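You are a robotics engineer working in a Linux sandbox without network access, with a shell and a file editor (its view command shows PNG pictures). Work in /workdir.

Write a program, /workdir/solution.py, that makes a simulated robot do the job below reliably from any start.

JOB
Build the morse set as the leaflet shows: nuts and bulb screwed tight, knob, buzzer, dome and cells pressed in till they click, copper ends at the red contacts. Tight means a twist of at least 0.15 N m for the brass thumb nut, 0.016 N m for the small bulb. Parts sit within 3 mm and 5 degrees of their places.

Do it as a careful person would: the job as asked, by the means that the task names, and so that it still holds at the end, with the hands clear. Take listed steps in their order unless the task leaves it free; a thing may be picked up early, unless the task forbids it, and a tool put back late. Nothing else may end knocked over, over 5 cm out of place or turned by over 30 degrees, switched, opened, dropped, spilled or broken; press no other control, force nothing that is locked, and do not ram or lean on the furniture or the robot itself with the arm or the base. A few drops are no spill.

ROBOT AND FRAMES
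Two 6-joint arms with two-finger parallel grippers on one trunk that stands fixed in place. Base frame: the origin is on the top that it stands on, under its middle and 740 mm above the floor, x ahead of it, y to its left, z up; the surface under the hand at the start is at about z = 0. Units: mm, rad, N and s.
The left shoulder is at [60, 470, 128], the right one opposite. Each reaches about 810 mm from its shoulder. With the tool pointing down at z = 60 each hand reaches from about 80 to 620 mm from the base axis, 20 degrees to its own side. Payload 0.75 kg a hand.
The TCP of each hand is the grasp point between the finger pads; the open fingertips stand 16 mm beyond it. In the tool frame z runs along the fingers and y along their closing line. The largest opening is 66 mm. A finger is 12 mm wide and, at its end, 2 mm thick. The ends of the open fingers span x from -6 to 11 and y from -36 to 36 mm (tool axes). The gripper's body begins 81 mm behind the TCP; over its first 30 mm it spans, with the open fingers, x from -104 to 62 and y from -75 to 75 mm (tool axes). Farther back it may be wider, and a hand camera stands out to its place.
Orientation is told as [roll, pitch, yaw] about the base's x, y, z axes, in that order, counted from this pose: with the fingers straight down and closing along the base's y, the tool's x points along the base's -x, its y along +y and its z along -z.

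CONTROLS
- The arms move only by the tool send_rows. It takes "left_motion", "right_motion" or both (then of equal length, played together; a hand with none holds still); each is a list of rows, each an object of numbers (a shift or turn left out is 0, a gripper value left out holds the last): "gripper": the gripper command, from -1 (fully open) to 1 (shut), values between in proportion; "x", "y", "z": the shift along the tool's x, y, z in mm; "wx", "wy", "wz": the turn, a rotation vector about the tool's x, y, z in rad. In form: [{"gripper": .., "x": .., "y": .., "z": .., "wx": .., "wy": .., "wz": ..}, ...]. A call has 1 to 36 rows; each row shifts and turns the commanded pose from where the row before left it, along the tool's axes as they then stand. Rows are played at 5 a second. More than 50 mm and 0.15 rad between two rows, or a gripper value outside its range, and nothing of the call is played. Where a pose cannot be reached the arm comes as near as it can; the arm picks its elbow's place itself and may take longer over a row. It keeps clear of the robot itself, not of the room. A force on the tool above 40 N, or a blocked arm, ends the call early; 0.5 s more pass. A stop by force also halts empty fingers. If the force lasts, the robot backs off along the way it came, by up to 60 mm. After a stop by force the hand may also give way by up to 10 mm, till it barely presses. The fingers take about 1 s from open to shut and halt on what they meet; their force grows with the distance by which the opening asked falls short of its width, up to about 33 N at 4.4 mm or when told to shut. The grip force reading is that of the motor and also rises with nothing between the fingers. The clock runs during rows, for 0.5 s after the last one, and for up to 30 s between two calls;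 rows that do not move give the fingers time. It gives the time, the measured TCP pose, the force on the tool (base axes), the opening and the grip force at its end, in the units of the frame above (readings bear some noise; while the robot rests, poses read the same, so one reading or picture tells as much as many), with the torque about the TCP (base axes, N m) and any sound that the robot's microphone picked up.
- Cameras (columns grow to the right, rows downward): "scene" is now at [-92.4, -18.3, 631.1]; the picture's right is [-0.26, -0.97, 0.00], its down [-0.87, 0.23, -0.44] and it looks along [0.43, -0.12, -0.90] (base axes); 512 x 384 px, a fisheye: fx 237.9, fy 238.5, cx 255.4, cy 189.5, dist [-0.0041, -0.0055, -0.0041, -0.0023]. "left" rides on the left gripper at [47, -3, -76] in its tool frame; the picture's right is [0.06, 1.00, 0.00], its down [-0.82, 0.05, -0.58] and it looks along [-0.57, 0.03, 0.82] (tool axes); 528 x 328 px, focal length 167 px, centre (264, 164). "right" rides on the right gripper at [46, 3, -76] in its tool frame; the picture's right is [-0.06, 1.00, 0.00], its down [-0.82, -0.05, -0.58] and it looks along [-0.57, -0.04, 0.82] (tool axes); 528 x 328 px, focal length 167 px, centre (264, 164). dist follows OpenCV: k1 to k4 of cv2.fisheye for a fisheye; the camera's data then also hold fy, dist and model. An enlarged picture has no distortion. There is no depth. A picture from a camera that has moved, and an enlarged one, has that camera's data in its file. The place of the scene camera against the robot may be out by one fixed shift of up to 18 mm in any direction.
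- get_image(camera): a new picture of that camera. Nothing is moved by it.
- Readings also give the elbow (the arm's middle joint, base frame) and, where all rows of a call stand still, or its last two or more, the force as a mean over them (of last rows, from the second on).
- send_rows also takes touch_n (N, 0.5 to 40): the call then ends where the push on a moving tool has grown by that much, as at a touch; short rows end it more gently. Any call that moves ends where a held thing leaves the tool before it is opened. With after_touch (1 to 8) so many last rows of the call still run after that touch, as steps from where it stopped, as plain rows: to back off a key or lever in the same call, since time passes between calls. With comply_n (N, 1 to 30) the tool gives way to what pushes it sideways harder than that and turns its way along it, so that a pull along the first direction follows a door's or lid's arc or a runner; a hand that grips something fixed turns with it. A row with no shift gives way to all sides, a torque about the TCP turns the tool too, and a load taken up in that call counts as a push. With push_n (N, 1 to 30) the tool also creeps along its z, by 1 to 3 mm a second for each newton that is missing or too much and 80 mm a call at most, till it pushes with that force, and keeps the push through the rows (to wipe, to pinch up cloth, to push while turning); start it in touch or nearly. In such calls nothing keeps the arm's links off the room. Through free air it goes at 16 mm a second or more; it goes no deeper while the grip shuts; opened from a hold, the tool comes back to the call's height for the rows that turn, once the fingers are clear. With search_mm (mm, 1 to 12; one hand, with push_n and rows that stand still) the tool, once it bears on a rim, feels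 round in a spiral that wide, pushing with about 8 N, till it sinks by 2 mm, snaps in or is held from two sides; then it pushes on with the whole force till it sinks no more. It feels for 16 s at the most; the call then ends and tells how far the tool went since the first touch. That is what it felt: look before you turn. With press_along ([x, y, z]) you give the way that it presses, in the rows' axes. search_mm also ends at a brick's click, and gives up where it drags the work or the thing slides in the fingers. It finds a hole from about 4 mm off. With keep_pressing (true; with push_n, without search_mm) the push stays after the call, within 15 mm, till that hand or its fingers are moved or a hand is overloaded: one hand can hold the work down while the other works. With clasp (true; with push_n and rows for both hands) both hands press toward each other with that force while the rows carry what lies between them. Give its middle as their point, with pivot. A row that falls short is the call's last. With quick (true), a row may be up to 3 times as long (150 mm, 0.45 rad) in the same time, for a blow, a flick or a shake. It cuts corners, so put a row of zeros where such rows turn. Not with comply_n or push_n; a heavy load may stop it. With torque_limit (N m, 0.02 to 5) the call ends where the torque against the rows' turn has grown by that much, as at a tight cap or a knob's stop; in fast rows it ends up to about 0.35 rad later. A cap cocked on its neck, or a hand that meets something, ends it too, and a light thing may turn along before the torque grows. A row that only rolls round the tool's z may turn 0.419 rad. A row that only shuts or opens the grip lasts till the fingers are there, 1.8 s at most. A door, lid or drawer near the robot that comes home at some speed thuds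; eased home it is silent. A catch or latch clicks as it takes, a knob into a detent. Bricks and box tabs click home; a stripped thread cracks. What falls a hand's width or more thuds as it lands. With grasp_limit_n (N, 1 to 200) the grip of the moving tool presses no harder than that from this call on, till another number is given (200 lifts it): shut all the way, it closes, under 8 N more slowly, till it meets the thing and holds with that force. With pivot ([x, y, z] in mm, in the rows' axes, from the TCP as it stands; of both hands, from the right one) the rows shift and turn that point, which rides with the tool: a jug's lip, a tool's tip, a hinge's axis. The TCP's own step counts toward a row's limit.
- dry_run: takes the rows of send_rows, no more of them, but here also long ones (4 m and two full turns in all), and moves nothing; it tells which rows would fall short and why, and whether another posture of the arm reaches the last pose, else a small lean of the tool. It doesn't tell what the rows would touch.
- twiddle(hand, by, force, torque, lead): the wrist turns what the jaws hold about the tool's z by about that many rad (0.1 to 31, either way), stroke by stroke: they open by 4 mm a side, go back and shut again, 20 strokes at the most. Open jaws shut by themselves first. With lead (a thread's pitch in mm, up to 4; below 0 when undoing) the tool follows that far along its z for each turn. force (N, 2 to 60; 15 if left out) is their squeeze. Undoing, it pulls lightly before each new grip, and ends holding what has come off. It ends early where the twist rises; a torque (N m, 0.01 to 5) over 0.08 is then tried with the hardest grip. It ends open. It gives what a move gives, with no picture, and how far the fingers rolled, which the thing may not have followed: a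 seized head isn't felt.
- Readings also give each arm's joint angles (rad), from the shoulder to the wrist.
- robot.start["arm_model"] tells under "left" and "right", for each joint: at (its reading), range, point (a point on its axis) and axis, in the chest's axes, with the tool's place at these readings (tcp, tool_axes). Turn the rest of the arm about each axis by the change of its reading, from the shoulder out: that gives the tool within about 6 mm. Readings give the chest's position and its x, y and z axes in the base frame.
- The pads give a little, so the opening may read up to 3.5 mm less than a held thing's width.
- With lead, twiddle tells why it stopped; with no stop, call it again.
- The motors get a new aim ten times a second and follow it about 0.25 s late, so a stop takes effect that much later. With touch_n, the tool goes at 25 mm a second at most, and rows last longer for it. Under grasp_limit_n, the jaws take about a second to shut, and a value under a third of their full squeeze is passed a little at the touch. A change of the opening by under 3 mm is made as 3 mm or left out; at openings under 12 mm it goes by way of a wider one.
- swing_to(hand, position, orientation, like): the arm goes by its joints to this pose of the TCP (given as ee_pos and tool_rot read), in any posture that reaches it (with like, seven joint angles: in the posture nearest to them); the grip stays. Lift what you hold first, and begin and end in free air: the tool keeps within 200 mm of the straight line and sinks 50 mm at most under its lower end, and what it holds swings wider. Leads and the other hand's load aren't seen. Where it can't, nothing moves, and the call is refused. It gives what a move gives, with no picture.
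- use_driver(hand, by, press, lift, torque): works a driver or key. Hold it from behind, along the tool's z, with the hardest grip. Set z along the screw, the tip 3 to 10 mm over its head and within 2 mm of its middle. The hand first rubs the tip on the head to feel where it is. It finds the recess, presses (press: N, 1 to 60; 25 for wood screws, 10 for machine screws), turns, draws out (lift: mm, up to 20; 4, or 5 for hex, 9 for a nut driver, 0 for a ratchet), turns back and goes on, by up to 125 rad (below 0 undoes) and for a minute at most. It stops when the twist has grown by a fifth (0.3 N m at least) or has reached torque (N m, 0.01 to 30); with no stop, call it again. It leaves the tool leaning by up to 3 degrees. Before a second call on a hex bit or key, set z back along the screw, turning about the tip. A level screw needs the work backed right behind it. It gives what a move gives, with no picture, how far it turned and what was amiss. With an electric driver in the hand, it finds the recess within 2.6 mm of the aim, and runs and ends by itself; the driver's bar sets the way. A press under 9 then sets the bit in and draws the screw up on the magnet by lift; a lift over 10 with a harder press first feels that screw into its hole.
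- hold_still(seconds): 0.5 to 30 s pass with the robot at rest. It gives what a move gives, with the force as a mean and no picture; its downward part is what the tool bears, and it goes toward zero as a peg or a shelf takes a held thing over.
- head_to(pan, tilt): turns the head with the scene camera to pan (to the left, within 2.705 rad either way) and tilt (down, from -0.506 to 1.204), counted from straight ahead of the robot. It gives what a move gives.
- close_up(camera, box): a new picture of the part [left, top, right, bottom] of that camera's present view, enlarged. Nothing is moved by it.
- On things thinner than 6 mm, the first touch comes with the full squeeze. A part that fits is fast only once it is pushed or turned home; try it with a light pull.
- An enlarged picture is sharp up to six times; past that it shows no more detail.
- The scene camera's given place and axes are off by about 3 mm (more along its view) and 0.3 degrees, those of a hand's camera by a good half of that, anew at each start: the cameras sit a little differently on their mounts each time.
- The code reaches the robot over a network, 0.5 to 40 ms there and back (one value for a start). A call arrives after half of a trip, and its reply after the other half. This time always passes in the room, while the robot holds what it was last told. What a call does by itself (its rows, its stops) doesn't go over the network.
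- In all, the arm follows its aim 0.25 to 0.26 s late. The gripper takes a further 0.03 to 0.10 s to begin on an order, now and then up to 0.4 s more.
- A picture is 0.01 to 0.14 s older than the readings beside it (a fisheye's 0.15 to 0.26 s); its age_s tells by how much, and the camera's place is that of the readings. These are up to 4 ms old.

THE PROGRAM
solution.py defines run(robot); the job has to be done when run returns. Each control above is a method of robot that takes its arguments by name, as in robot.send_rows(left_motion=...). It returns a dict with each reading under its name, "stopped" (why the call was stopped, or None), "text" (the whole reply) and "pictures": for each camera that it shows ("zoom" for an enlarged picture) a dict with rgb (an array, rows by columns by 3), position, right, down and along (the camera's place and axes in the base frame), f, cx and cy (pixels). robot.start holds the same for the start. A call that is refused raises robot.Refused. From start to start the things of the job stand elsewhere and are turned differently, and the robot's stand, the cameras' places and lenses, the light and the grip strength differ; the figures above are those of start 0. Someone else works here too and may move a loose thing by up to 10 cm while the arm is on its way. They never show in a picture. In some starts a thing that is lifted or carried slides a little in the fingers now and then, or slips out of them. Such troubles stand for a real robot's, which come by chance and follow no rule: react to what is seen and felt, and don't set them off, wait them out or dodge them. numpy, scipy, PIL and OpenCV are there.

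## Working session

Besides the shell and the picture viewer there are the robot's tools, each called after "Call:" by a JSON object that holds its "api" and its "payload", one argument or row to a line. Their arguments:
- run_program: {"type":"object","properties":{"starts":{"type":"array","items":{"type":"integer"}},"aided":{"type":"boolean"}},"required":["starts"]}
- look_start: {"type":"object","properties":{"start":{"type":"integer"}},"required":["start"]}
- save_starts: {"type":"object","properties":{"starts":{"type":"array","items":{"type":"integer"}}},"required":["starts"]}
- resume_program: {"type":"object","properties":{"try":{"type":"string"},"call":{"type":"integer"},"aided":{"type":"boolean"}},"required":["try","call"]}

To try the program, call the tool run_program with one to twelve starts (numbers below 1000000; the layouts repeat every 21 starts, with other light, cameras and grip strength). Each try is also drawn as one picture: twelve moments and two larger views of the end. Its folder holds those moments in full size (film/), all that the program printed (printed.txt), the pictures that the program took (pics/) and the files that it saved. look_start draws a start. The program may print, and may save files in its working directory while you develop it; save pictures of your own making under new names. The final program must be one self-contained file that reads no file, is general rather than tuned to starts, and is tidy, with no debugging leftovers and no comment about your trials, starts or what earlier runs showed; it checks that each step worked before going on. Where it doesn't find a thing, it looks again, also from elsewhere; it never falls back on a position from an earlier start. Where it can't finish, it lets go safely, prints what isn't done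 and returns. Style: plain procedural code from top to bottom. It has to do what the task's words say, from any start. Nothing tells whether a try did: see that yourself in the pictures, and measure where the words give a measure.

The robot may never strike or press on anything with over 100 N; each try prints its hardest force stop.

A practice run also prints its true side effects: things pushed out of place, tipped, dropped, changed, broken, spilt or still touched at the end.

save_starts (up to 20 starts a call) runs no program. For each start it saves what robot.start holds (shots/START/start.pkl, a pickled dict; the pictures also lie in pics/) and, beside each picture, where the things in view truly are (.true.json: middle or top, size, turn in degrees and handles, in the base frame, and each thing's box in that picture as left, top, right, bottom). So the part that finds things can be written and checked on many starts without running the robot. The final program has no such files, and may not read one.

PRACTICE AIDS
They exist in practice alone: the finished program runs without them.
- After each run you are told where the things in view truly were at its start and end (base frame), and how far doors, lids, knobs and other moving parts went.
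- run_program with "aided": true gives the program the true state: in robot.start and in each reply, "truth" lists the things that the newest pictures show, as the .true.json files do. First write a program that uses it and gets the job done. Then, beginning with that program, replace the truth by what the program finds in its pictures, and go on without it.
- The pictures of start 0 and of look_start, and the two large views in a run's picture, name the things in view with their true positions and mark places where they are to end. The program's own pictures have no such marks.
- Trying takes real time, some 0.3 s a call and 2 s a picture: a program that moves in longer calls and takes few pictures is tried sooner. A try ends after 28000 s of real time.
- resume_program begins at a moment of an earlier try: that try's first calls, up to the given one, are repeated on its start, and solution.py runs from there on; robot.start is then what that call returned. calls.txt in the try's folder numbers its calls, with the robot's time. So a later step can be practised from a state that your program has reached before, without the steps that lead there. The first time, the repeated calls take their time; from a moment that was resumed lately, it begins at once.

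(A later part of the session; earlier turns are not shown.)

```bash
cd /workdir; ls; cat tmp/x_nut.py; grep -n "NUT_TWIST\|BULB_TWIST" dev/*.py; wc -l dev/*.py solution.py
```

```text
dev
pics
runs
shots
solution.py
start0
tmp
def run(robot):
    arms = load(robot, DUMP)
    for a in arms: a['errand'] = a['held'] = None
    arm = arms[0]; scene = arm['scene']; after_stop(arm)
    for name in ('nut 1', 'nut 2'):
        shape = scene['fitted'].pop(name)
        spot = (board_pose(scene['place']) @ SEATS[name])[:3, 3]
        def angle():
            r = robot.get_image(camera='left'); tr = r['truth']; things = tr['things'] if isinstance(tr, dict) else tr
            b = [t for t in things if t['name'] == 'morse board'][0]
            n = min((t for t in things if t['name'] == 'brass thumb nut'), key=lambda t: np.hypot(*(t['centre'][:2] - spot[:2])))
            return round((n['yaw'] - b['yaw']) % 360)
        travel(arm, pointing_down(spot + 50 * UP, 0), 36)
        axis, _ = regrip(arm, name, 0, 0, 3.5)
        a0 = angle(); set_fingers(arm, 0, grasp_limit_n=200); press(arm, hand_pose(arm), 6); out = []
        for k in range(24):
            roll(arm, -0.07, 0.1, about=axis); out.append((angle(), round(twist(arm), 2)))
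            if (out[-1][0] - a0) % 360 in range(32, 100): break
        print(name, 'final', a0, 'undo', ' '.join('%d:%.2f' % o for o in out)); out = []
        axis, _ = regrip(arm, name, 0, 0, 3.5); set_fingers(arm, 0); press(arm, hand_pose(arm), 6)
        for k in range(22):
            roll(arm, 0.05, 0.1, about=axis); out.append((angle(), round(twist(arm), 2)))
        print('   redo', ' '.join('%d:%.2f' % o for o in out))
        out = []
        for rate, aside, force in ((0.13, 3.5, 6), (0.13, 3.5, 6), (0.35, 3.5, 6), (0.13, 3.5, 0), (0.13, 2, 6), (0.13, 5, 6)):
            axis, _ = regrip(arm, name, 0, 0.4, aside); set_fingers(arm, 0)
            if force: press(arm, hand_pose(arm), force)
            free = roll(arm, 0.8, rate, about=axis, torque_limit=0.32); out.append('%s %d %s' % ((rate, aside, force), angle(), free))
        print('   strokes', out, arm['reading']['left_grip_force'])
        let_go(arm, 40); scene['fitted'][name] = shape
dev/job.py:406:    enough = NUT_TWIST + 0.06
dev/job.py:415:        if felt > NUT_TWIST:
dev/job.py:416:            enough = max(enough - 0.02, NUT_TWIST)
dev/job.py:429:        stiff = not stroke(arm, first - last, 0.25, axis, home) or twist(arm) > BULB_TWIST
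dev/shapes.py:147:NUT_TWIST, BULB_TWIST = 0.2, 0.07
   298 dev/arm.py
    54 dev/ba.py
    46 dev/ba2.py
    27 dev/boardp.py
    18 dev/build.py
    20 dev/dbg.py
    93 dev/exp.py
   320 dev/find.py
   583 dev/job.py
    40 dev/kin.py
   212 dev/plan.py
    12 dev/plot.py
   158 dev/see.py
   147 dev/shapes.py
    20 dev/t1.py
    36 dev/t10.py
    49 dev/t11.py
    11 dev/t2.py
    25 dev/t3.py
    28 dev/t4.py
    16 dev/t5.py
    15 dev/t6.py
     8 dev/t7.py
    30 dev/t8.py
    22 dev/t9.py
   305 dev/vis.py
    41 dev/x0.py
  2058 solution.py
  4692 total
```

```bash
cd /workdir; cat dev/job.py
```

```text
from plan import *

# ---------------------------------------------------------------- getting ready


def survey(arms, fallen=None, pan=0.0):
    """Finds the board and the loose parts anew, with both arms out of the way; parts of one kind may have fallen."""
    robot, scene = arms[0]['robot'], arms[0]['scene']
    park(arms)
    pictures = scene_pictures(robot, pan)
    for p in pictures: snap('scene', p)  # DEV
    if not find_board(scene, pictures):
        raise Trouble('the board is not in sight')
    in_hand = [arm['held'][0] for arm in arms if arm['held']]
    wanted = [kind(name) for name in SEATS if name not in scene['fitted'] and name not in in_hand]
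    scene['loose'] = []
    find_parts(scene, pictures, [sort for sort in wanted if sort != fallen], False)
    find_parts(scene, pictures, [sort for sort in wanted if sort == fallen], True)


def calibrate(arm):
    """Learns the arm's errors from views of the board with the hand turned four ways."""
    side, seen = 1 if arm['hand'] == 'left' else -1, 0
    for x, y, z, yaw in ((-40, 0, 20, 0), (-30, 10, 10, -1.4), (-40, 30, 10, 1.2), (20, 20, 2, -2.4)):
        spot = apply(board_pose(arm['scene']['place']), (x * side, y, safe_height(arm) + z))
        path = route(arm, pointing_down(spot, yaw * side))
        if path is not None:
            follow(arm, path, 66)
            if seen:
                seen += look_at_board(arm, [photograph(arm)], (0.1, 0.05)) is not None
            elif find_mount(arm):
                seen += look_at_board(arm, [photograph(arm)], (0.5, 0.2), 30) is not None
    if seen < 2:
        raise Trouble('the hand does not see the board')
    arm['calibrated'] = True


def take_over(arms, arm):
    """Makes this arm the one at work."""
    park(arms, arm)
    if not arm['calibrated']:
        calibrate(arm)


# ---------------------------------------------------------------- taking a part

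SEARCH_SPOTS = [(x, y) for y in (0, 220, -220) for x in (230, 110)] + [(330, 420), (330, -420)]


def go_to_best(arms, spots, opening=66):
    """Takes the hand that gets there best to one of these spots, each a cost and a pose; gives its arm, or None."""
    fingers, around = finger_shape(opening), obstacles(arms[0]['scene'])
    options = [(cost + awkwardness(arm, T, fingers, around, 0, TIGHT), arm, T) for arm in arms for cost, T in spots]
    for cost, arm, T in sorted(options, key=lambda option: option[0]):
        if cost < np.inf and workable(arms, arm, T, 2):
            take_over(arms, arm)
            travel(arm, T, opening)
            return arm
    return None


def inspect(arms, thing):
    """Looks from two sides at how a part lies that may have fallen; False if it is not there."""
    sort, guess = thing['kind'], thing['pose']
    shape, around = SHAPES[sort], obstacles(arms[0]['scene'], thing)
    size = np.ptp(corners_of(shape, np.eye(4)), axis=0).max()
    views = [(size / 50 * abs(np.cos(2 * turn if sort in ROUND else turn)) + back / 20,
              pointing_down(middle_of(shape, guess) + (-back, 0, 57 + size / 2), heading(guess) + turn))
             for turn in np.arange(8) * np.pi / 4 for back in (0, 40)]
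    arm = go_to_best(arms, views)
    if arm is None:
        return False
    pictures = [photograph(arm, corners_of(shape, guess), 38)]
    middle, hand = middle_of(shape, guess), hand_pose(arm)
    if go_to_best([arm], [(-lean, pose(middle, lean * hand[:3, 1]) @ pose(-middle) @ hand) for lean in (0.5, -0.4)]):
        pictures.append(photograph(arm, corners_of(shape, guess), 38))
    merit, T = recognise(pictures, sort, guess, around, 14, 8)
    import pickle; pickle.dump((pictures, sort, guess, around), open('inspect%d.pkl' % CALLS[0], 'wb'))  # DEV
    note('INSPECT', sort, merit, middle_of(shape, T), np.degrees(attitude(sort, T)), len(pictures))
    for picture in pictures: snap('inspect', picture, [(shape, T)])  # DEV
    middle = middle_of(shape, T)
    if merit < 0.33 or from_above(around, middle[None, :2])[0][0] > middle[2]:
        return False
    if sort == 'strip':
        T = right_way_round(pictures, T)
    else:
        T = max(T, grounded(sort, T, eye_of(pictures[0]), around), key=lambda U: middle_of(shape, U)[2])
    thing['fallen'] = tilt_of(T) > 0.04
    thing['pose'] = T if thing['fallen'] else pose(T[:3, 3], (0, 0, heading(T)))
    return True


def forget(scene, thing):
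    scene['loose'] = [other for other in scene['loose'] if other is not thing]


def seek(arms, sort, thoroughly):
    """A loose part of this kind. One that the head has not shown is sought with the hands' cameras."""
    scene = arms[0]['scene']
    for spot in [None, *SEARCH_SPOTS] if thoroughly else [None]:
        if spot is not None:
            views = [(0, pointing_down((spot[0] - back, spot[1], 190), yaw))
                     for yaw in (0, -0.8, 0.8) for back in (30, -30)]
            arm = go_to_best(arms, views)
            if arm is not None:
                field = [(spot[0] + x, spot[1] + y, 0) for x in (-60, 60) for y in (-90, 90)]
                find_parts(scene, [photograph(arm, field, 38)], [sort], True)
        for thing in sorted(scene['loose'], key=lambda t: np.linalg.norm(t['pose'][:2, 3] - scene['place'][:2])):
            if thing['kind'] == sort:
                if not thing['fallen'] or inspect(arms, thing):
                    return thing
                forget(scene, thing)
                scene['missed'].append(thing['pose'])
    raise Trouble('no %s is in sight' % sort)


def draw_out(arms, thing):
    """Draws a flat-topped part away from a wall that leaves the fingers no room; False if that would not help."""
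    shift = roomier_place(arms[0]['scene'], thing)
    if not shift.any():
        return False
    shape = SHAPES[thing['kind']]
    top = np.r_[middle_of(shape, thing['pose'])[:2], corners_of(shape, thing['pose'])[:, 2].max()]
    arm = go_to_best(arms, [(0, pointing_down(top + 36 * UP, yaw) @ pose((-4, 0, 0))) for yaw in (0, -1, 1, -2, 2)], 0)
    if arm is None:
        return False
    pressing = raised(hand_pose(arm), top[2] + 10 - hand_pose(arm)[2, 3])
    note('DRAW', shift)
    move(arm, (pressing, 2), (pose(shift) @ pressing, 2), (pose(shift + 30 * UP) @ pressing, 4))
    thing.update(pose=pose(shift) @ thing['pose'], fallen=True)
    return True


def locate(arm, thing, search):
    """Measures where a loose part lies; tells how far that is from where it was thought to be."""
    sort, guess = thing['kind'], thing['pose']
    askew = thing['fallen'] or tilt_of(hand_pose(arm), -UP) > 0.1
    height, tilt = (2, 2) if askew else (0.5, 0.3)
    spread = level_scatter(SHAPES[sort], guess, (2 + search, 2 + search, height), (tilt, tilt, 2 + search / 6))
    picture = photograph(arm, corners_of(SHAPES[sort], guess), 8 + 1.2 * search)
    T, share = look_at_part(arm, [picture], sort, guess, spread, obstacles(arm['scene'], thing), search)
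    if share < 0.34:
        raise Trouble('the %s is not where it was' % sort)
    step = gap(guess, T) * (1, 1, askew, askew and sort not in ('cell', 'strip'), askew, sort not in ROUND)
    thing['pose'] = nudged(guess, step)
    return np.linalg.norm(step[:3])


def holds(arm):
    """Whether the fingers are as far apart as the part in them is wide."""
    return abs(arm['width'] - arm['errand']['grip']['width']) < 3


def check_grip(arm):
    if not holds(arm):
        name, arm['held'] = arm['held'][0], None
        raise Trouble('the %s is not in the fingers' % kind(name))


def measure_held(arm, pictures, around, loosely):
    """Measures how the part sits in the fingers, where it may have slid or tilted."""
    name, held = arm['held']
    tips = pose((3, 0, 16))
    about_tips = carried(inverse(tips) @ held)

    def fit(tilt, mm, degrees, reaches, penalty):
        guess = hand_pose(arm) @ nudged(tips, (0, 0, 0, 0, tilt, 0)) @ inverse(tips) @ held
        spread = about_tips @ scatter(mm, degrees) @ about_tips.T
        T, share = look_at_part(arm, pictures, name, guess, spread, around, 6 if tilt else 0, reaches)
        return share - penalty, T

    fits = [fit(0, (0.5, 0.25, 0.3), (0.3, 0.4, 0.3), (1, 0.6, 0.5), 0)]
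    if loosely:
        slid = (2, 0.3, 2), (0.4, 4, 0.4), (3, 2, 1, 0.6, 0.6)
        fits.append(fit(0, *slid, 0.03))
        if max(share for share, _ in fits) < 0.57:
            fits += [fit(tilt, *slid, 0.1) for tilt in (-0.45, -0.3, -0.15, 0.15, 0.3, 0.45)]
    share, T = max(fits, key=lambda found: found[0])
    if share < 0.5:
        raise Trouble('the %s does not sit in the fingers as it should' % kind(name))
    arm['held'] = name, inverse(hand_pose(arm)) @ T
    note('  held', arm['held'][1][:3, 3], np.degrees(Rotation.from_matrix(arm['held'][1][:3, :3] @ DOWN).as_euler('xyz')))


def close_on(arm, name, T):
    """Lowers the open fingers around the part that lies at this pose, and shuts them."""
    grip = arm['errand']['grip']['pose']
    target = T @ grip
    move(arm, (raised(target, 19), 2), (target, 2))
    home_in(arm, target, 1.2, 1.2, 4)
    if np.hypot(*miss(arm, target)) > 3.6:
        raise Trouble('the fingers do not get down around the %s' % kind(name))
    relax(arm)
    held = inverse(hand_pose(arm)) @ T
    set_fingers(arm, 0, grasp_limit_n=PARTS[kind(name)]['squeeze'])
    held[1, 3] = inverse(grip)[1, 3]
    arm['held'] = name, held
    check_grip(arm)


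def fetch(arms, name, attempt):
    """Picks up a loose part of this kind; gives the arm that holds it."""
    thing = seek(arms, kind(name), attempt > 0)
    if name == 'spacer' and draw_out(arms, thing):
        thing = seek(arms, name, True)
    for _ in range(4):
        arm, errand = plan_errand(arms, name, thing, attempt)
        take_over(arms, arm)
        travel(arm, raised(thing['pose'] @ errand['grip']['pose'], 55), 66)
        if locate(arm, thing, 25) < 15:
            break
    else:
        raise Trouble('the %s does not stay put' % kind(name))
    move(arm, (raised(thing['pose'] @ errand['grip']['pose'], 22), 10), opening=errand['grip']['open'])
    locate(arm, thing, 3)
    arm['errand'], arm['clicked'] = errand, False
    arm['scene']['missed'].append(thing['pose'] @ errand['grip']['pose'])
    close_on(arm, name, thing['pose'])
    forget(arm['scene'], thing)
    here = hand_pose(arm)
    move(arm, (raised(here, 18), 2.5), (raised(here, max(30, safe_height(arm, here) - here[2, 3])), 10))
    check_grip(arm)
    arm['scene']['missed'].clear()
    return arm


# ---------------------------------------------------------------- fitting a part


def sight(arm, seat, loosely=False):
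    """Measures the board and the held part; gives the seat's pose."""
    check_grip(arm)
    name, held = arm['held']
    shape, scene = SHAPES[kind(name)], arm['scene']
    both = np.r_[corners_of(shape, hand_pose(arm) @ held), corners_of(shape, board_pose(scene['place']) @ seat)]
    pictures = [photograph(arm), photograph(arm, both)]
    board = track_board(arm, pictures)
    measure_held(arm, pictures, [(assembly(scene), board)], loosely)
    note('  off seat', gap(board @ seat, hand_pose(arm) @ arm['held'][1]) * [1, 1, 1, 57.3, 57.3, 57.3])
    return board @ seat


def holding_at(arm, T, height):
    """The hand's pose that has the held part so far above this pose."""
    return raised(T @ inverse(arm['held'][1]), height)


def sight_pin(arm):
    """Looks past the held knob at the strip, whose holes have some play, and moves the knob's seat onto its pin."""
    scene, errand, seat = arm['scene'], arm['errand'], SEATS['strip']
    pin = board_pose(scene['place']) @ errand['seat']
    travel(arm, holding_at(arm, pin, 25) @ pose((-16, 0, 0)))
    pictures = [photograph(arm), photograph(arm, corners_of(SHAPES['knob'], pin), 14)]
    board = track_board(arm, pictures)
    about_studs = carried(inverse(SEATS['spacer']) @ seat)
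    spread = about_studs @ scatter((0.6, 0.6, 0.3), (0.1, 0.2, 1.0)) @ about_studs.T
    around = [(assembly(scene, 'strip'), board), (SHAPES['knob'], hand_pose(arm) @ arm['held'][1])]
    T, share = look_at_part(arm, pictures, 'strip', board @ seat, spread, around)
    if share > 0.55:
        seat = nudged(seat, gap(board @ seat, T) * (1, 1, 0, 0, 0, 1))
        scene['fitted']['strip'] = placed(SHAPES['strip'], seat, 1.0)
        errand['seat'][:2, 3] = (seat @ inverse(SEATS['strip']) @ SEATS['knob'])[:2, 3]
        note('KNOB SEAT', errand['seat'][:3, 3])


def way_in(sort):
    """The steps into the seat, as shifts along the part and heights.

    A cell first lowers its flat end between the walls, using the room beside its nub, and then slides back."""
    entry, stop = PARTS[sort]['entry'], PARTS[sort]['stop']
    if sort == 'cell':
        return [[(1, entry + 2.5), (1, 12)], [(-0.4, 11.5), (0, stop)]]
    if entry - 6 > stop:
        return [[(0, entry + 2.5), (0, entry - 6)], [(0, stop)]]
    return [[(0, entry + 2.5), (0, stop)]]


def lower(arm, goal, steps):
    """Lowers the held part step by step; False if something holds it up."""
    for legs in steps:
        targets = [holding_at(arm, goal @ pose((shift, 0, 0)), height) for shift, height in legs]
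        move(arm, *[(target, 1.4) for target in targets])
        if miss(arm, targets[-1])[1] > 3.5:
            return False
    return True


def put_on(arm, name):
    """Brings the held part over its seat and lowers it, each try a little farther aside; gives the seat's pose."""
    errand, steps = arm['errand'], way_in(kind(name))
    if name == 'knob':
        sight_pin(arm)
    seat, hover, stop = errand['seat'], steps[0][0][1] + 3.5, steps[-1][-1][1]
    over_bulb = 22 if name == 'dome' else 0
    travel(arm, holding_at(arm, board_pose(arm['scene']['place']) @ seat, hover + 7 + over_bulb))
    for _ in range(6):
        aside = pose(rotation=(0, 0, 2.4 * errand['misses']))[:3, 0] * min(1.2, 0.15 * errand['misses'])
        goal = pose(aside) @ sight(arm, seat, True)
        move(arm, (holding_at(arm, goal @ pose((steps[0][0][0], 0, 0)), hover), 1.5))
        goal = pose(aside) @ sight(arm, seat)
        if lower(arm, goal, steps):
            goal = sight(arm, seat, True)
            off = (hand_pose(arm) @ arm['held'][1] - goal)[:3, 3]
            if np.hypot(*off[:2]) < 2 and off[2] < stop + 2.5:
                return goal
        errand['misses'] += 1
        move(arm, (holding_at(arm, goal, hover + 6), 2.5))
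    raise Trouble('the %s does not go on' % kind(name))


def let_go(arm, opening):
    relax(arm)
    set_fingers(arm, opening)
    arm['held'] = None
    move(arm, (hand_pose(arm) @ pose((0, 0, -24)), 4))


def set_down(arm, T):
    """Lays the held part down loosely at this pose. A leaning hand is less exact, so it first sights the board."""
    errand, thing = arm['errand'], arm['errand']['thing']
    spot = inverse(board_pose(arm['scene']['place'])) @ T
    travel(arm, holding_at(arm, T, 16))
    if tilt_of(hand_pose(arm), -UP) > 0.3 and np.hypot(*spot[:2, 3]) < 80 and not errand['setbacks']:
        T = sight(arm, spot, True)
    plainly = lower(arm, T, [[(0, 6)], [(0, 0.8)]]) and errand['usual']
    let_go(arm, errand['grip']['open'])
    thing.update(relayed=abs(tilt_of(T) - tilt_of(thing['pose'])) < 0.25, fallen=not plainly, pose=T)
    arm['scene']['loose'].append(thing)
    arm['errand'] = None


def press_home(arm, goal):
    """Presses the held part harder and harder until it clicks."""
    name, target = arm['held'][0], holding_at(arm, goal, 0)
    for force in (5, 10, 16, 22, 28):
        if not arm['clicked']:
            press(arm, target, force)
    if not arm['clicked']:
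        arm['held'] = None
        raise Trouble('the %s does not click in' % kind(name))


def look_at_fitted(arm, name, seat, height):
    """The seat's pose, and the step from it to the part (None if unseen), which should stand so high above it."""
    shape, scene = SHAPES[kind(name)], arm['scene']
    above = raised(seat, height)
    pictures = [photograph(arm), photograph(arm, corners_of(shape, board_pose(scene['place']) @ above), 14)]
    board = track_board(arm, pictures, [(shape, above)])
    T, share = look_at_part(arm, pictures, name, board @ above, scatter((1.5, 1.5, 2), 1.5), [(assembly(scene), board)])
    note('  fitted', gap(board @ seat, T) * [1, 1, 1, 57.3, 57.3, 57.3])
    return board @ seat, gap(board @ seat, T) if share > 0.55 else None


# ---------------------------------------------------------------- screwing a part down


def stroke_range(arm):
    """The yaws between which the hand can roll here, from counterclockwise to clockwise."""
    yaw, limits = yaw_of(hand_pose(arm)), []
    for way in (1, -1):
        for limit in way * np.arange(2.4, -1, -0.4):
            path = [arm['joints'] + arm['spin'] * angle for angle in np.linspace(0, yaw - limit, 8)]
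            if abs(path[-1][5]) < 2.9 and dry_run(arm, path):
                limits.append(limit)
                break
    if len(limits) < 2 or limits[0] - limits[1] < 0.7:
        raise Trouble('the hand has no room to turn')
    note('strokes', yaw, limits)
    return limits


def regrip(arm, name, height, yaw, aside):
    """Opens, rolls back, looks, and brings the open fingers around the part again; gives its axis and its height."""
    part = PARTS[kind(name)]
    relax(arm)
    roll(arm, yaw_of(hand_pose(arm)) - yaw, 0.4, part['width'] + 11)
    settle_aim(arm)
    goal, off = look_at_fitted(arm, name, SEATS[name], max(0, height - 0.5))
    if off is None:
        raise Trouble('the %s is not in its place' % kind(name))
    home_in(arm, pointing_down(goal[:3, 3] + (part['tips'] - 0.5) * UP, yaw) @ pose((-aside, 0, -16)), 0.9, 1.3)
    return goal[:3, 3], off[2]


def stroke(arm, angle, rate, axis, home):
    """Shuts the fingers and turns; a little off the axis, which works against the creeping of the light board."""
    free = roll(arm, angle, rate, 0, axis + np.clip((home - axis) / 6, -0.6, 0.6), torque_limit=0.11)
    note('  stroke', 'twist', twist(arm), free, arm['scene']['place'])
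    return free


def tighten(arm, axis, enough):
    """Turns the nut in small steps, one more than it takes to feel enough twist; gives the most that the wrist felt."""
    set_fingers(arm, 0)
    press(arm, hand_pose(arm), 6)
    felt = []
    while len(felt) < 8 and max(felt[:-1], default=0) < enough:
        roll(arm, 0.08, 0.1, about=axis)
        felt.append(twist(arm))
        note('    twist', twist(arm), arm['width'], arm['reading'][arm['hand'] + '_moment'], arm['reading'][arm['hand'] + '_grip_force'])
    return max(felt)


def screw_nut(arm, name, height, first, last, home):
    """Runs the nut down until it resists, then tightens it. Where the fingers keep slipping, less margin has to do."""
    enough = NUT_TWIST + 0.06
    for _ in range(int(70 / (first - last)) + 2):
        axis, height = regrip(arm, name, height, first, 1)
        if stroke(arm, first - last, 0.25 if height > 2.5 else 0.13, axis, home) and twist(arm) < 0.17:
            continue
        axis, height = regrip(arm, name, height, min(first, last + 2), 3.5)
        felt = tighten(arm, axis, enough) if height < 2.5 else 0
        if felt >= enough:
            return
        if felt > NUT_TWIST:
            enough = max(enough - 0.02, NUT_TWIST)
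    raise Trouble('the nut does not get tight')


def screw_bulb(arm, name, height, first, last, home):
    """Turns the bulb with a light grip until it is down and the fingers slide on the glass."""
    heights, stiff = [height], False
    for _ in range(int(40 / (first - last)) + 3):
        axis, height = regrip(arm, name, heights[-1], first, 1.5)
        earlier = heights[max(0, len(heights) - int(np.ceil(3 / (first - last))))]
        if stiff and height < 2.8 and earlier - height < 0.35:
            return
        heights.append(height)
        stiff = not stroke(arm, first - last, 0.25, axis, home) or twist(arm) > BULB_TWIST
    raise Trouble('the bulb does not get tight')


def screw_home(arm, goal):
    """Starts the held part on its thread and screws it tight."""
    name, held = arm['held']
    height = (hand_pose(arm) @ held - goal)[2, 3]
    first, last = stroke_range(arm)
    if height > 3:
        press(arm, holding_at(arm, goal, min(height, PARTS[kind(name)]['stop'])), 2)
        roll(arm, yaw_of(hand_pose(arm)) - last, 0.2, about=goal[:3, 3])
    arm['held'] = None
    screw = screw_bulb if name == 'bulb' else screw_nut
    screw(arm, name, height, first, last, goal[:3, 3])


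# ---------------------------------------------------------------- the job

ATTEMPTS = 8


def retake(arm, name):
    """Takes hold of a part again that was left on its seat; gives the seat's pose, or None if it is not there."""
    errand, stop = arm['errand'], PARTS[kind(name)]['stop']
    above = raised(board_pose(arm['scene']['place']) @ errand['seat'] @ errand['grip']['pose'], stop + 22)
    travel(arm, above, errand['grip']['open'])
    for height in (0, stop):
        goal, off = look_at_fitted(arm, name, errand['seat'], height)
        if off is not None and np.hypot(*off[:2]) < 2.5 and np.abs(off[3:]).max() < 0.07:
            close_on(arm, name, goal @ pose(off[:3]))
            return goal
    arm['errand'] = None
    return None


def leave_standing(arms, arm, name):
    """Lets go of a part on its seat, for a hand to take it again from straight above."""
    thing = {'kind': kind(name), 'pose': hand_pose(arm) @ arm['held'][1]}
    let_go(arm, arm['errand']['grip']['open'])
    arm['errand'] = None
    arm, errand = plan_errand(arms, name, thing, 0)
    take_over(arms, arm)
    arm['errand'] = errand


def bring(arms, name, attempt):
    """Gets the part onto its seat, by way of a waiting place if need be; gives the arm that holds it, and the seat."""
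    for _ in range(7):
        arm = next((arm for arm in arms if arm['errand']), None) or fetch(arms, name, attempt)
        if arm['held'] and not arm['errand']['direct']:
            set_down(arm, board_pose(arm['scene']['place']) @ arm['errand']['seat'])
            continue
        goal = put_on(arm, name) if arm['held'] else retake(arm, name)
        if goal is not None:
            if PARTS[kind(name)]['fix'] != 'screw' or tilt_of(hand_pose(arm), -UP) < 0.12:
                return arm, goal
            leave_standing(arms, arm, name)
    raise Trouble('no hand can bring the %s to its place' % kind(name))


def fit_part(arms, name, attempt):
    """Brings the part, makes it fast, lets go, and checks how it sits."""
    part, scene = PARTS[kind(name)], arms[0]['scene']
    arm, goal = bring(arms, name, attempt)
    if part['fix'] == 'press':
        press_home(arm, goal)
    if part['fix'] == 'screw':
        screw_home(arm, goal)
    let_go(arm, part['open'])
    seat = arm['errand']['seat']
    _, off = look_at_fitted(arm, name, seat, 0)
    if off is None or np.hypot(*off[:2]) > 2.9 or abs(off[2]) > 4.5 or np.abs(off[3:]).max() > 0.08:
        raise Trouble('the %s does not sit right' % kind(name))
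    scene['fitted'][name], arm['errand'] = placed(SHAPES[kind(name)], seat, 0.4), None
    scene['loose'] = [t for t in scene['loose'] if np.linalg.norm((t['pose'] - goal)[:2, 3]) > 15]


def back_off(arms, patience):
    """Frees the hands after a trouble. A held part stays in the fingers, unless it has had too many setbacks."""
    for arm in arms:
        after_stop(arm)
        if arm['held'] and holds(arm):
            arm['errand']['setbacks'] += 1
            if arm['errand']['setbacks'] > patience:
                set_down(arm, arm['errand']['thing']['pose'])
            continue
        arm['held'] = None
        if arm['errand'] and not arm['errand']['direct']:
            arm['errand'] = None
        if hand_pose(arm)[2, 3] < safe_height(arm):
            let_go(arm, min(66, arm['width'] + 14))


def do_step(arms, name):
    """Fits one part, with a new look at the table after each trouble; False if no attempt succeeds."""
    dump(arms, name)  # DEV
    for attempt in range(ATTEMPTS):
        try:
            if attempt:
                back_off(arms, 2)
                survey(arms, kind(name), 0.2 * (attempt % 3 - 1))
            elif not arms[0]['scene']['loose']:
                survey(arms)
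            fit_part(arms, name, attempt)
            return True
        except (Trouble, ValueError, arms[0]['robot'].Refused) as trouble:
            print('%s: %s' % (name, trouble))
            note('TROUBLE', name, trouble, 'call', CALLS[0])
            if isinstance(trouble, ValueError): import traceback; note(traceback.format_exc())  # DEV
    return False


def finish(arms):
    """Lets go, takes the hands away, and tells what is left to do."""
    try:
        back_off(arms, 0)
        park(arms)
    except (Trouble, arms[0]['robot'].Refused) as trouble:
        print('The hands are not parked: %s' % trouble)
    left = [name for name in SEATS if name not in arms[0]['scene']['fitted']]
    print('Not done: ' + ', '.join(left) if left else 'The morse set is built.')


def run(robot):
    # What the survey finds: the board's place (x, y, turn), the leaflet, the trays and the loose parts;
    # then the parts fitted so far, and the poses at which a part or a grip was missed.
    scene = {'place': np.zeros(3), 'leaflet': np.eye(4), 'trays': [], 'loose': [], 'fitted': {}, 'missed': []}
    arms = [new_arm(robot, hand, scene) for hand in HANDS]
    for name in SEATS:
        if not do_step(arms, name):
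            break
    finish(arms)


# DEV
def dump(arms, tag):
    import pickle
    pickle.dump([{k: v for k, v in a.items() if k not in ('robot', 'reading')} | {'calls': CALLS[0]} for a in arms], open(tag.replace(' ', '') + '.pkl', 'wb'))
    note('STEP', tag, 'call', CALLS[0], 'time', arms[0]['reading']['time'], arms[1]['reading']['time'])
def build(arms):
    for name in SEATS:
        if name not in arms[0]['scene']['fitted'] and not do_step(arms, name): break
    finish(arms)
def load(robot, path):
    import pickle
    arms = pickle.load(open(path, 'rb'))
    for a in arms: a['robot'] = robot; a['reading'] = {'time': 0}; a.setdefault('errand', None)
    CALLS[0] = arms[0].get('calls', 88)
    sc = arms[0]['scene']
    sc['trays'] = [(KEY_TRAY if len(t) == len(KEY_TRAY) else LAMP_TRAY, T) for t, T in sc['trays']]
    sc.setdefault('missed', [])
    for t in sc['loose']: t.setdefault('fallen', False)
    return arms
# END
```

Call:
{"api": "resume_program", "payload": {
  "try": "051_start28",
  "call": 840,
  "aided": true
}}

```text
start 28: the program crashed; ended at 1352 s after 211 calls; force stops 0; side effects: morse nut1 is still touched; picture: runs/069_start28/film.png
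truly, at the start (base frame, mm): morse board middle [182.0, -27.0, 20.0], turned -84.0 degrees; spacer block middle [241.0, 198.0, 10.0], turned 1.0 degrees; brass strip middle [171.0, 271.0, 21.0], turned 1.0 degrees; brass thumb nut middle [161.0, 195.0, 11.0], turned 91.0 degrees; brass thumb nut middle [115.0, 194.0, 11.0], turned 91.0 degrees; round cell middle [219.0, -256.0, 17.0], turned -87.0 degrees; round cell middle [223.0, -326.0, 17.0], turned 93.0 degrees; key knob middle [70.0, 193.0, 15.0], turned 91.0 degrees; buzzer middle [144.0, -255.0, 14.0], turned 93.0 degrees; lamp dome middle [148.0, -335.0, 23.0], turned 93.0 degrees; morse set leaflet middle [427.0, -141.0, 133.0], turned -98.0 degrees; key parts tray middle [172.0, 231.0, 10.0], turned -89.0 degrees; buzzer parts tray middle [171.0, -293.0, 7.0], turned -87.0 degrees
truly, at the end (base frame, mm): morse board middle [171.0, -13.0, 20.0], turned -92.0 degrees; spacer block middle [118.0, 57.0, 24.0], turned -92.0 degrees; brass strip middle [116.0, -5.0, 35.0], turned -93.0 degrees; brass thumb nut middle [119.0, 84.0, 39.0], turned 149.0 degrees; brass thumb nut middle [118.0, 29.0, 39.0], turned -123.0 degrees; round cell middle [219.0, -256.0, 17.0], turned -87.0 degrees; round cell middle [223.0, -326.0, 17.0], turned 93.0 degrees; key knob middle [70.0, 193.0, 15.0], turned 91.0 degrees; buzzer middle [144.0, -255.0, 14.0], turned 93.0 degrees; lamp dome middle [148.0, -335.0, 23.0], turned 93.0 degrees; key parts tray middle [172.0, 231.0, 10.0], turned -89.0 degrees; buzzer parts tray middle [171.0, -293.0, 7.0], turned -87.0 degrees; morse set leaflet middle [427.0, -141.0, 133.0], turned -98.0 degrees; tape measure middle [650.0, -530.0, 33.0], turned -70.0 degrees; offcut bin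 middle [620.0, -680.0, 63.0], turned -90.0 degrees
nut 1 final 251 undo 254:-0.11 258:-0.12 262:-0.06 266:-0.06 270:-0.07 274:-0.04 278:-0.03 282:-0.03 286:-0.01
   redo 284:0.06 281:0.06 278:0.05 276:0.13 273:0.06 270:0.11 267:0.05 265:0.15 262:0.10 259:0.07 257:0.15 255:0.19 253:0.22 251:0.11 250:0.20 248:0.23 247:0.20 247:0.22 246:0.19 246:0.16 246:0.18 246:0.23
   strokes ['(0.13, 3.5, 6) 245 True', '(0.13, 3.5, 6) 244 True', '(0.35, 3.5, 6) 243 True', '(0.13, 3.5, 0) 243 True', '(0.13, 2, 6) 242 True', '(0.13, 5, 6) 241 True'] 27.2
Traceback (most recent call last):
  File "solution.py", line 2044, in run
    roll(arm, -0.07, 0.1, about=axis); out.append((angle(), round(twist(arm), 2)))
    ~~~~^^^^^^^^^^^^^^^^^^^^^^^^^^^^^
  File "solution.py", line 730, in roll
    return send(arm, fingers + [{'wz': step}] * count, **options)
  File "solution.py", line 621, in send
    raise Trouble(reading['stopped'] or 'the arm could not get there')
<run_path>.Trouble: the arm could not get there
```

```bash
cd /workdir; cat dev/arm.py; tail -40 solution.py | head -12; grep -n DUMP solution.py
```

```text
from shapes import *

# ---------------------------------------------------------------- the arms

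HANDS = ('left', 'right')
JOINTS = [0, 1, 3, 4, 5, 6]  # those that turn, of the seven that are read
DOWN = np.diag([-1.0, 1.0, -1.0])
UP = np.array([0, 0, 1.0])
# How far each joint's command must run ahead of the joint while it turns backward, and forward (rad),
# and what the arm's weight adds to that as the shoulder leans out.
LEAD = np.array([[-2.3, -22.6, -15.1, -3.3, -3.8, -2.4], [2.3, -2.2, 0.1, 2.5, 2.7, 2.4]]) / 1000
SAG = np.array([[0, -21.4, 0, 0, 0, 0], [0, -8.7, 0, 0, 0, 0]]) / 1000
STIFFNESS = np.array([300, 300, 280, 30, 30, 8.2])  # N m for each radian that a command runs ahead

# How unsure things are at first: the joints' offsets, the step to the fingers, and the board's place.
DOUBT = np.r_[0.015, 0.012, 0.012, 0.04, 0.025, 0.02, [0.6] * 3, [0.004] * 3, 2, 2, 0.01]


class Trouble(Exception):
    """A step went wrong in a way that the step itself cannot mend."""


def read_pose(reading, hand):
    turn = Rotation.from_euler('xyz', reading[hand + '_tool_rot']).as_matrix()
    return pose(reading[hand + '_ee_pos'], turn @ DOWN)


def raised(T, height):
    return pose(height * UP) @ T


def tilt_of(T, upright=UP):
    """How far the pose's z leans from this direction."""
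    return np.arccos(np.clip(T[:3, 2] @ upright, -1, 1))


def forward(arm, joints):
    """The tool's pose at these joint angles, and its step (in its own axes) for each radian of each joint."""
    T, axes, points = np.eye(4), [], []
    turns = Rotation.from_rotvec(arm['axes'] * (joints - arm['at'])[:, None]).as_matrix()
    for axis, point, turn in zip(arm['axes'], arm['points'], turns):
        axes.append(T[:3, :3] @ axis)
        points.append(apply(T, point))
        T = T @ pose(point - turn @ point, turn)
    T = T @ arm['tool']
    return T, np.column_stack([np.cross(axes, T[:3, 3] - np.array(points)) @ T[:3, :3], axes @ T[:3, :3]]).T


def solve_joints(arm, target, joints):
    """The joint angles near these that put the tool at the target."""
    for _ in range(40):
        T, J = forward(arm, joints)
        step = np.linalg.solve(J, gap(T, target))
        joints = joints + step / max(1, np.abs(step).max() / 0.3)
        if np.abs(step).max() < 1e-5:
            break
    return joints


def new_arm(robot, hand, scene):
    """The arm's model. Its errors are six joint offsets and a small step from the tool to the fingers."""
    start = robot.start
    model = start['arm_model'][hand]
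    chest = pose(start['chest position'], np.transpose(start['chest axes']))
    arm = {'robot': robot, 'hand': hand, 'scene': scene,
           'at': np.take(model['at'], JOINTS), 'range': np.take(model['range'], JOINTS, 0),
           'points': apply(chest, np.take(model['point'], JOINTS, 0)),
           'axes': unit(np.take(model['axis'], JOINTS, 0) @ chest[:3, :3].T),
           'tool': chest @ pose(model['tcp'], Rotation.from_matrix(np.transpose(model['tool_axes'])).as_matrix()),
           'errors': np.zeros(12), 'doubt': np.diag(DOUBT ** 2), 'calibrated': False,
           'held': None, 'errand': None, 'clicked': False}
    arm['spin'] = np.sign(arm['axes'][5] @ arm['tool'][:3, 2]) * np.eye(6)[5]  # the joints' step for a clockwise roll
    arm['lens'] = start['pictures'][hand]
    arm['read mount'] = arm['mount'] = inverse(arm['tool']) @ camera_pose(arm['lens'])
    take_reading(arm, start)
    after_stop(arm)
    return arm


def take_reading(arm, reading):
    hand = arm['hand']
    arm['joints'] = solve_joints(arm, read_pose(reading, hand), np.take(reading[hand + '_joint angles'], JOINTS))
    arm['width'], arm['force'] = reading[hand + '_width'], np.array(reading[hand + '_wrist_force'])
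    arm['reading'] = reading


def hand_pose(arm, joints=None, errors=None):
    """Where the fingers truly are."""
    joints = arm['joints'] if joints is None else joints
    errors = arm['errors'] if errors is None else errors
    return nudged(forward(arm, joints + errors[:6])[0], errors[6:12])


def joints_for(arm, target, near=None):
    """The joint readings that put the fingers at the target, with the elbow up."""
    if near is None:
        bearings = [np.arctan2(*(T[:3, 3] - arm['points'][0])[1::-1]) for T in (arm['tool'], target)]
        near = np.array([arm['at'][0] + arm['axes'][0, 2] * (bearings[1] - bearings[0]), 0.3, 1.4, 0, 1.4, 0])
        T, J = forward(arm, near)
        near[5] = gap(T, target)[5] * J[5, 5]
    joints = solve_joints(arm, target @ inverse(nudged(np.eye(4), arm['errors'][6:])), near) - arm['errors'][:6]
    joints[5] = (joints[5] + np.pi) % (2 * np.pi) - np.pi
    return joints


def within_reach(arm, target, joints, margin=0.0):
    """Whether these joint angles are allowed and do put the fingers at the target."""
    return (np.abs(gap(hand_pose(arm, joints), target)).max() < 0.05 and joints[2] > 0.1 + 4 * margin
            and (joints > arm['range'][:, 0] + margin).all() and (joints < arm['range'][:, 1] - margin).all())


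def aim_for(joints, side=0):
    """The command that keeps the joints here; side is 1 for a joint that turns forward, -1 backward, 0 at rest."""
    low, high = LEAD + SAG * np.sin(joints[1])
    return joints + (high + low + side * (high - low)) / 2


def command(arm, control, **arguments):
    """Calls one of the robot's controls, takes its readings, and listens for a click."""
    reading = getattr(arm['robot'], control)(**arguments)
    take_reading(arm, reading)
    heard = reading['text'].partition('heard:')[2].partition('\n')[0]
    arm['clicked'] |= 'snap' in heard or 'click' in heard
    trace(arm, control, arguments, reading)
    return reading


def settle_aim(arm):
    """Makes the commanded pose known, and such that the arm rests without pushing; False if that is refused."""
    aim = aim_for(arm['joints'])
    T = forward(arm, aim)[0]
    position, turn = T[:3, 3].round(1), Rotation.from_matrix(T[:3, :3] @ DOWN).as_euler('xyz').round(3)
    try:
        command(arm, 'swing_to', hand=arm['hand'], position=position.tolist(), orientation=turn.tolist(),
                like=np.insert(aim, 2, 0).tolist())
    except arm['robot'].Refused as refusal:
        note('REFUSED', refusal)
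        return False
    arm['aim'], arm['sent'] = aim, pose(position, Rotation.from_euler('xyz', turn).as_matrix() @ DOWN)
    return True


def after_stop(arm):
    """Takes up the commands anew from where the arm is."""
    if not settle_aim(arm):
        arm['aim'], arm['sent'] = arm['joints'], forward(arm, arm['joints'])[0]


def as_row(step):
    return dict(zip(('x', 'y', 'z', 'wx', 'wy', 'wz'), np.asarray(step).tolist()))


def jaws(opening):
    return {'gripper': float(np.clip(1 - opening / 33, -1, 1))}


def send(arm, rows, **options):
    """Plays the rows. Only a stop on torque is expected; it makes the answer False."""
    for first in range(0, len(rows), 36):
        reading = command(arm, 'send_rows', **{arm['hand'] + '_motion': rows[first:first + 36]}, **options)
        if reading['stopped'] or 'out of reach' in reading['text']:
            after_stop(arm)
            if 'torque' in str(reading['stopped']) and 'torque_limit' in options:
                return False
            raise Trouble(reading['stopped'] or 'the arm could not get there')
    return True


def play(arm, aims, opening=None):
    """Sends the commanded joint angles through these values, one row for each."""
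    rows, sent = [], arm['sent']
    for joints in aims:
        target = forward(arm, joints)[0]
        way = gap(sent, target)
        for left in range(int(max(np.linalg.norm(way[:3]) / 45, np.linalg.norm(way[3:]) / 0.14)) + 1, 0, -1):
            way = gap(sent, target) / left
            way = np.r_[way[:3].round(1), way[3:].round(3)]
            rows.append(as_row(way))
            sent = nudged(sent, way)
    if opening is not None:
        rows[0].update(jaws(opening))
    arm['aim'], arm['sent'] = aims[-1], sent
    send(arm, rows)


def joint_path(arm, start, target, stride):
    """Joint angles along a straight line to the target, stride mm apart but closer at both ends."""
    goal = joints_for(arm, target)
    if not within_reach(arm, target, goal):
        raise Trouble('that is out of reach')
    origin = hand_pose(arm, start)[:3, 3]
    length = max(np.linalg.norm(target[:3, 3] - origin), 250 * np.abs(goal - start)[3:].max())
    count = int(length / stride) + 1
    speeds = np.minimum(1, (np.minimum(np.arange(count + 6), np.arange(count + 6)[::-1]) + 1) ** 1.5 * 2.5 / stride)
    if stride <= 2.5:
        speeds = np.ones(count)
    path = []
    for part in np.cumsum(speeds) / speeds.sum():
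        between = start + part * (goal - start)
        T = hand_pose(arm, between)
        T[:3, 3] = origin + part * (target[:3, 3] - origin)
        path.append(joints_for(arm, T, between))
    return path


def follow(arm, path, opening=None):
    """Takes the joints along the path, each commanded as far ahead as its friction needs."""
    path, aims = np.array([arm['joints'], *path]), []
    side = np.clip((arm['aim'] - aim_for(path[0])) / (aim_for(path[0], 1) - aim_for(path[0])), -1, 1)
    for joints, step in zip(path, [*np.diff(path, axis=0), np.zeros(6)]):
        side = np.clip(side + step / 0.0012, -1, 1)
        aims.append(aim_for(joints, side))
    play(arm, aims + [aims[-1], aim_for(path[-1])], opening)
    print(HANDS.index(arm['hand']), 1, len(path), int(arm['held'] is not None), *path[-1], *np.clip(path[-1] - path[max(0, len(path) - 5)], -0.005, 0.005), *side, *(aims[-1] - path[-1]), *(aim_for(path[-1]) - path[-1]), *(arm['joints'] - path[-1]), file=open('leads.txt', 'a'))  # DEV


def path_through(arm, start, legs):
    """Joint angles along straight legs, each a pose of the fingers and the length of a row."""
    path = [start]
    for target, stride in legs:
        path += joint_path(arm, path[-1], target, stride)
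    return path[1:]


def move(arm, *legs, opening=None):
    follow(arm, path_through(arm, arm['joints'], legs), opening)


def miss(arm, target):
    """How far the hand is beside the target, and how far above it."""
    error = hand_pose(arm)[:3, 3] - target[:3, 3]
    note('  error', error)
    return np.hypot(*error[:2]), error[2]


def home_in(arm, target, across, upright, tries=3):
    """Corrects the hand's place until it is so near the target (mm), or the tries are used up."""
    for _ in range(tries):
        beside, above = miss(arm, target)
        if beside < across and abs(above) < upright:
            break
        move(arm, (target, 1.5))


def press(arm, target, force):
    """Presses straight down at the target with about this force, without tilting the hand."""
    joints = joints_for(arm, target, arm['joints'])
    T, J = forward(arm, joints)
    torques = J[:3].T @ (T[:3, :3].T @ UP) * -force / 1000
    side = np.clip(3 * torques / np.abs(torques).max(), -1, 1)
    aim = aim_for(joints, side) + torques / STIFFNESS
    play(arm, [arm['aim'] + (aim - arm['aim']) * part for part in (0.25, 0.5, 0.75, 1, 1)])


def relax(arm):
    """Stops pushing."""
    play(arm, [aim_for(arm['joints'])] * 2)


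def set_fingers(arm, opening, **options):
    send(arm, [jaws(opening), {'x': 0}, {'x': 0}], **options)


def roll(arm, angle, rate, opening=None, about=None, **options):
    """Sets the fingers, then rolls the hand clockwise, about its own axis or a point; False if it stopped on torque."""
    count = int(abs(angle) / rate) + 1
    step, pivot = round(angle / count, 3), np.zeros(3)
    if about is not None:
        pivot[:2] = apply(inverse(hand_pose(arm)), about)[:2].round(1)
        options['pivot'] = pivot.tolist()
    arm['sent'] = arm['sent'] @ pose(pivot, (0, 0, step * count)) @ pose(-pivot)
    arm['aim'] = solve_joints(arm, arm['sent'], arm['aim'] + arm['spin'] * angle)
    fingers = [] if opening is None else [jaws(opening)]
    return send(arm, fingers + [{'wz': step}] * count, **options)


def twist(arm):
    """The clockwise torque of the last joint's motor (N m)."""
    return STIFFNESS[5] * arm['spin'] @ (arm['aim'] - arm['joints'])


def pointing_down(position, yaw=0.0, pitch=0.0):
    """A hand's pose, turned by yaw about the vertical and then by pitch about its closing line."""
    return pose(position, Rotation.from_euler('ZY', (yaw, pitch)).as_matrix() @ DOWN)


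# DEV
LOG = []
def note(*a):
    if not LOG: LOG.append(open('log.txt', 'w'))
    print(*[np.round(x, 2).tolist() if isinstance(x, np.ndarray) else round(x, 3) if isinstance(x, float) else x for x in a], file=LOG[0], flush=True)
CALLS = [0]
def trace(arm, control, arguments, reading):
    CALLS[0] += 1
    keys = [l for l in reading['text'].split('\n') if not l.startswith(('time', 'left_', 'right_', 'chest', 'head', 'left joints', 'right joints'))]
    n = len(arguments.get(arm['hand'] + '_motion', []))
    note('   #%d' % CALLS[0], arm['hand'][0], control, n, {k: v for k, v in arguments.items() if 'motion' not in k and k not in ('hand', 'like', 'position', 'orientation')} or '', 't', reading['time'], hand_pose(arm)[:3, 3], 'w', arm['width'], 'F', arm['force'], *keys)
# END
    arms = pickle.load(open(path, 'rb'))
    for a in arms: a['robot'] = robot; a['reading'] = {'time': 0}; a.setdefault('errand', None)
    CALLS[0] = arms[0].get('calls', 88)
    sc = arms[0]['scene']
    sc['trays'] = [(KEY_TRAY if len(t) == len(KEY_TRAY) else LAMP_TRAY, T) for t, T in sc['trays']]
    sc.setdefault('missed', [])
    for t in sc['loose']: t.setdefault('fallen', False)
    return arms
# END
def run(robot):
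    arms = load(robot, DUMP)
    for a in arms: a['errand'] = a['held'] = None
2029:    arms = load(robot, DUMP)
2058:DUMP='/workdir/runs/051_start28/knob.pkl'
```

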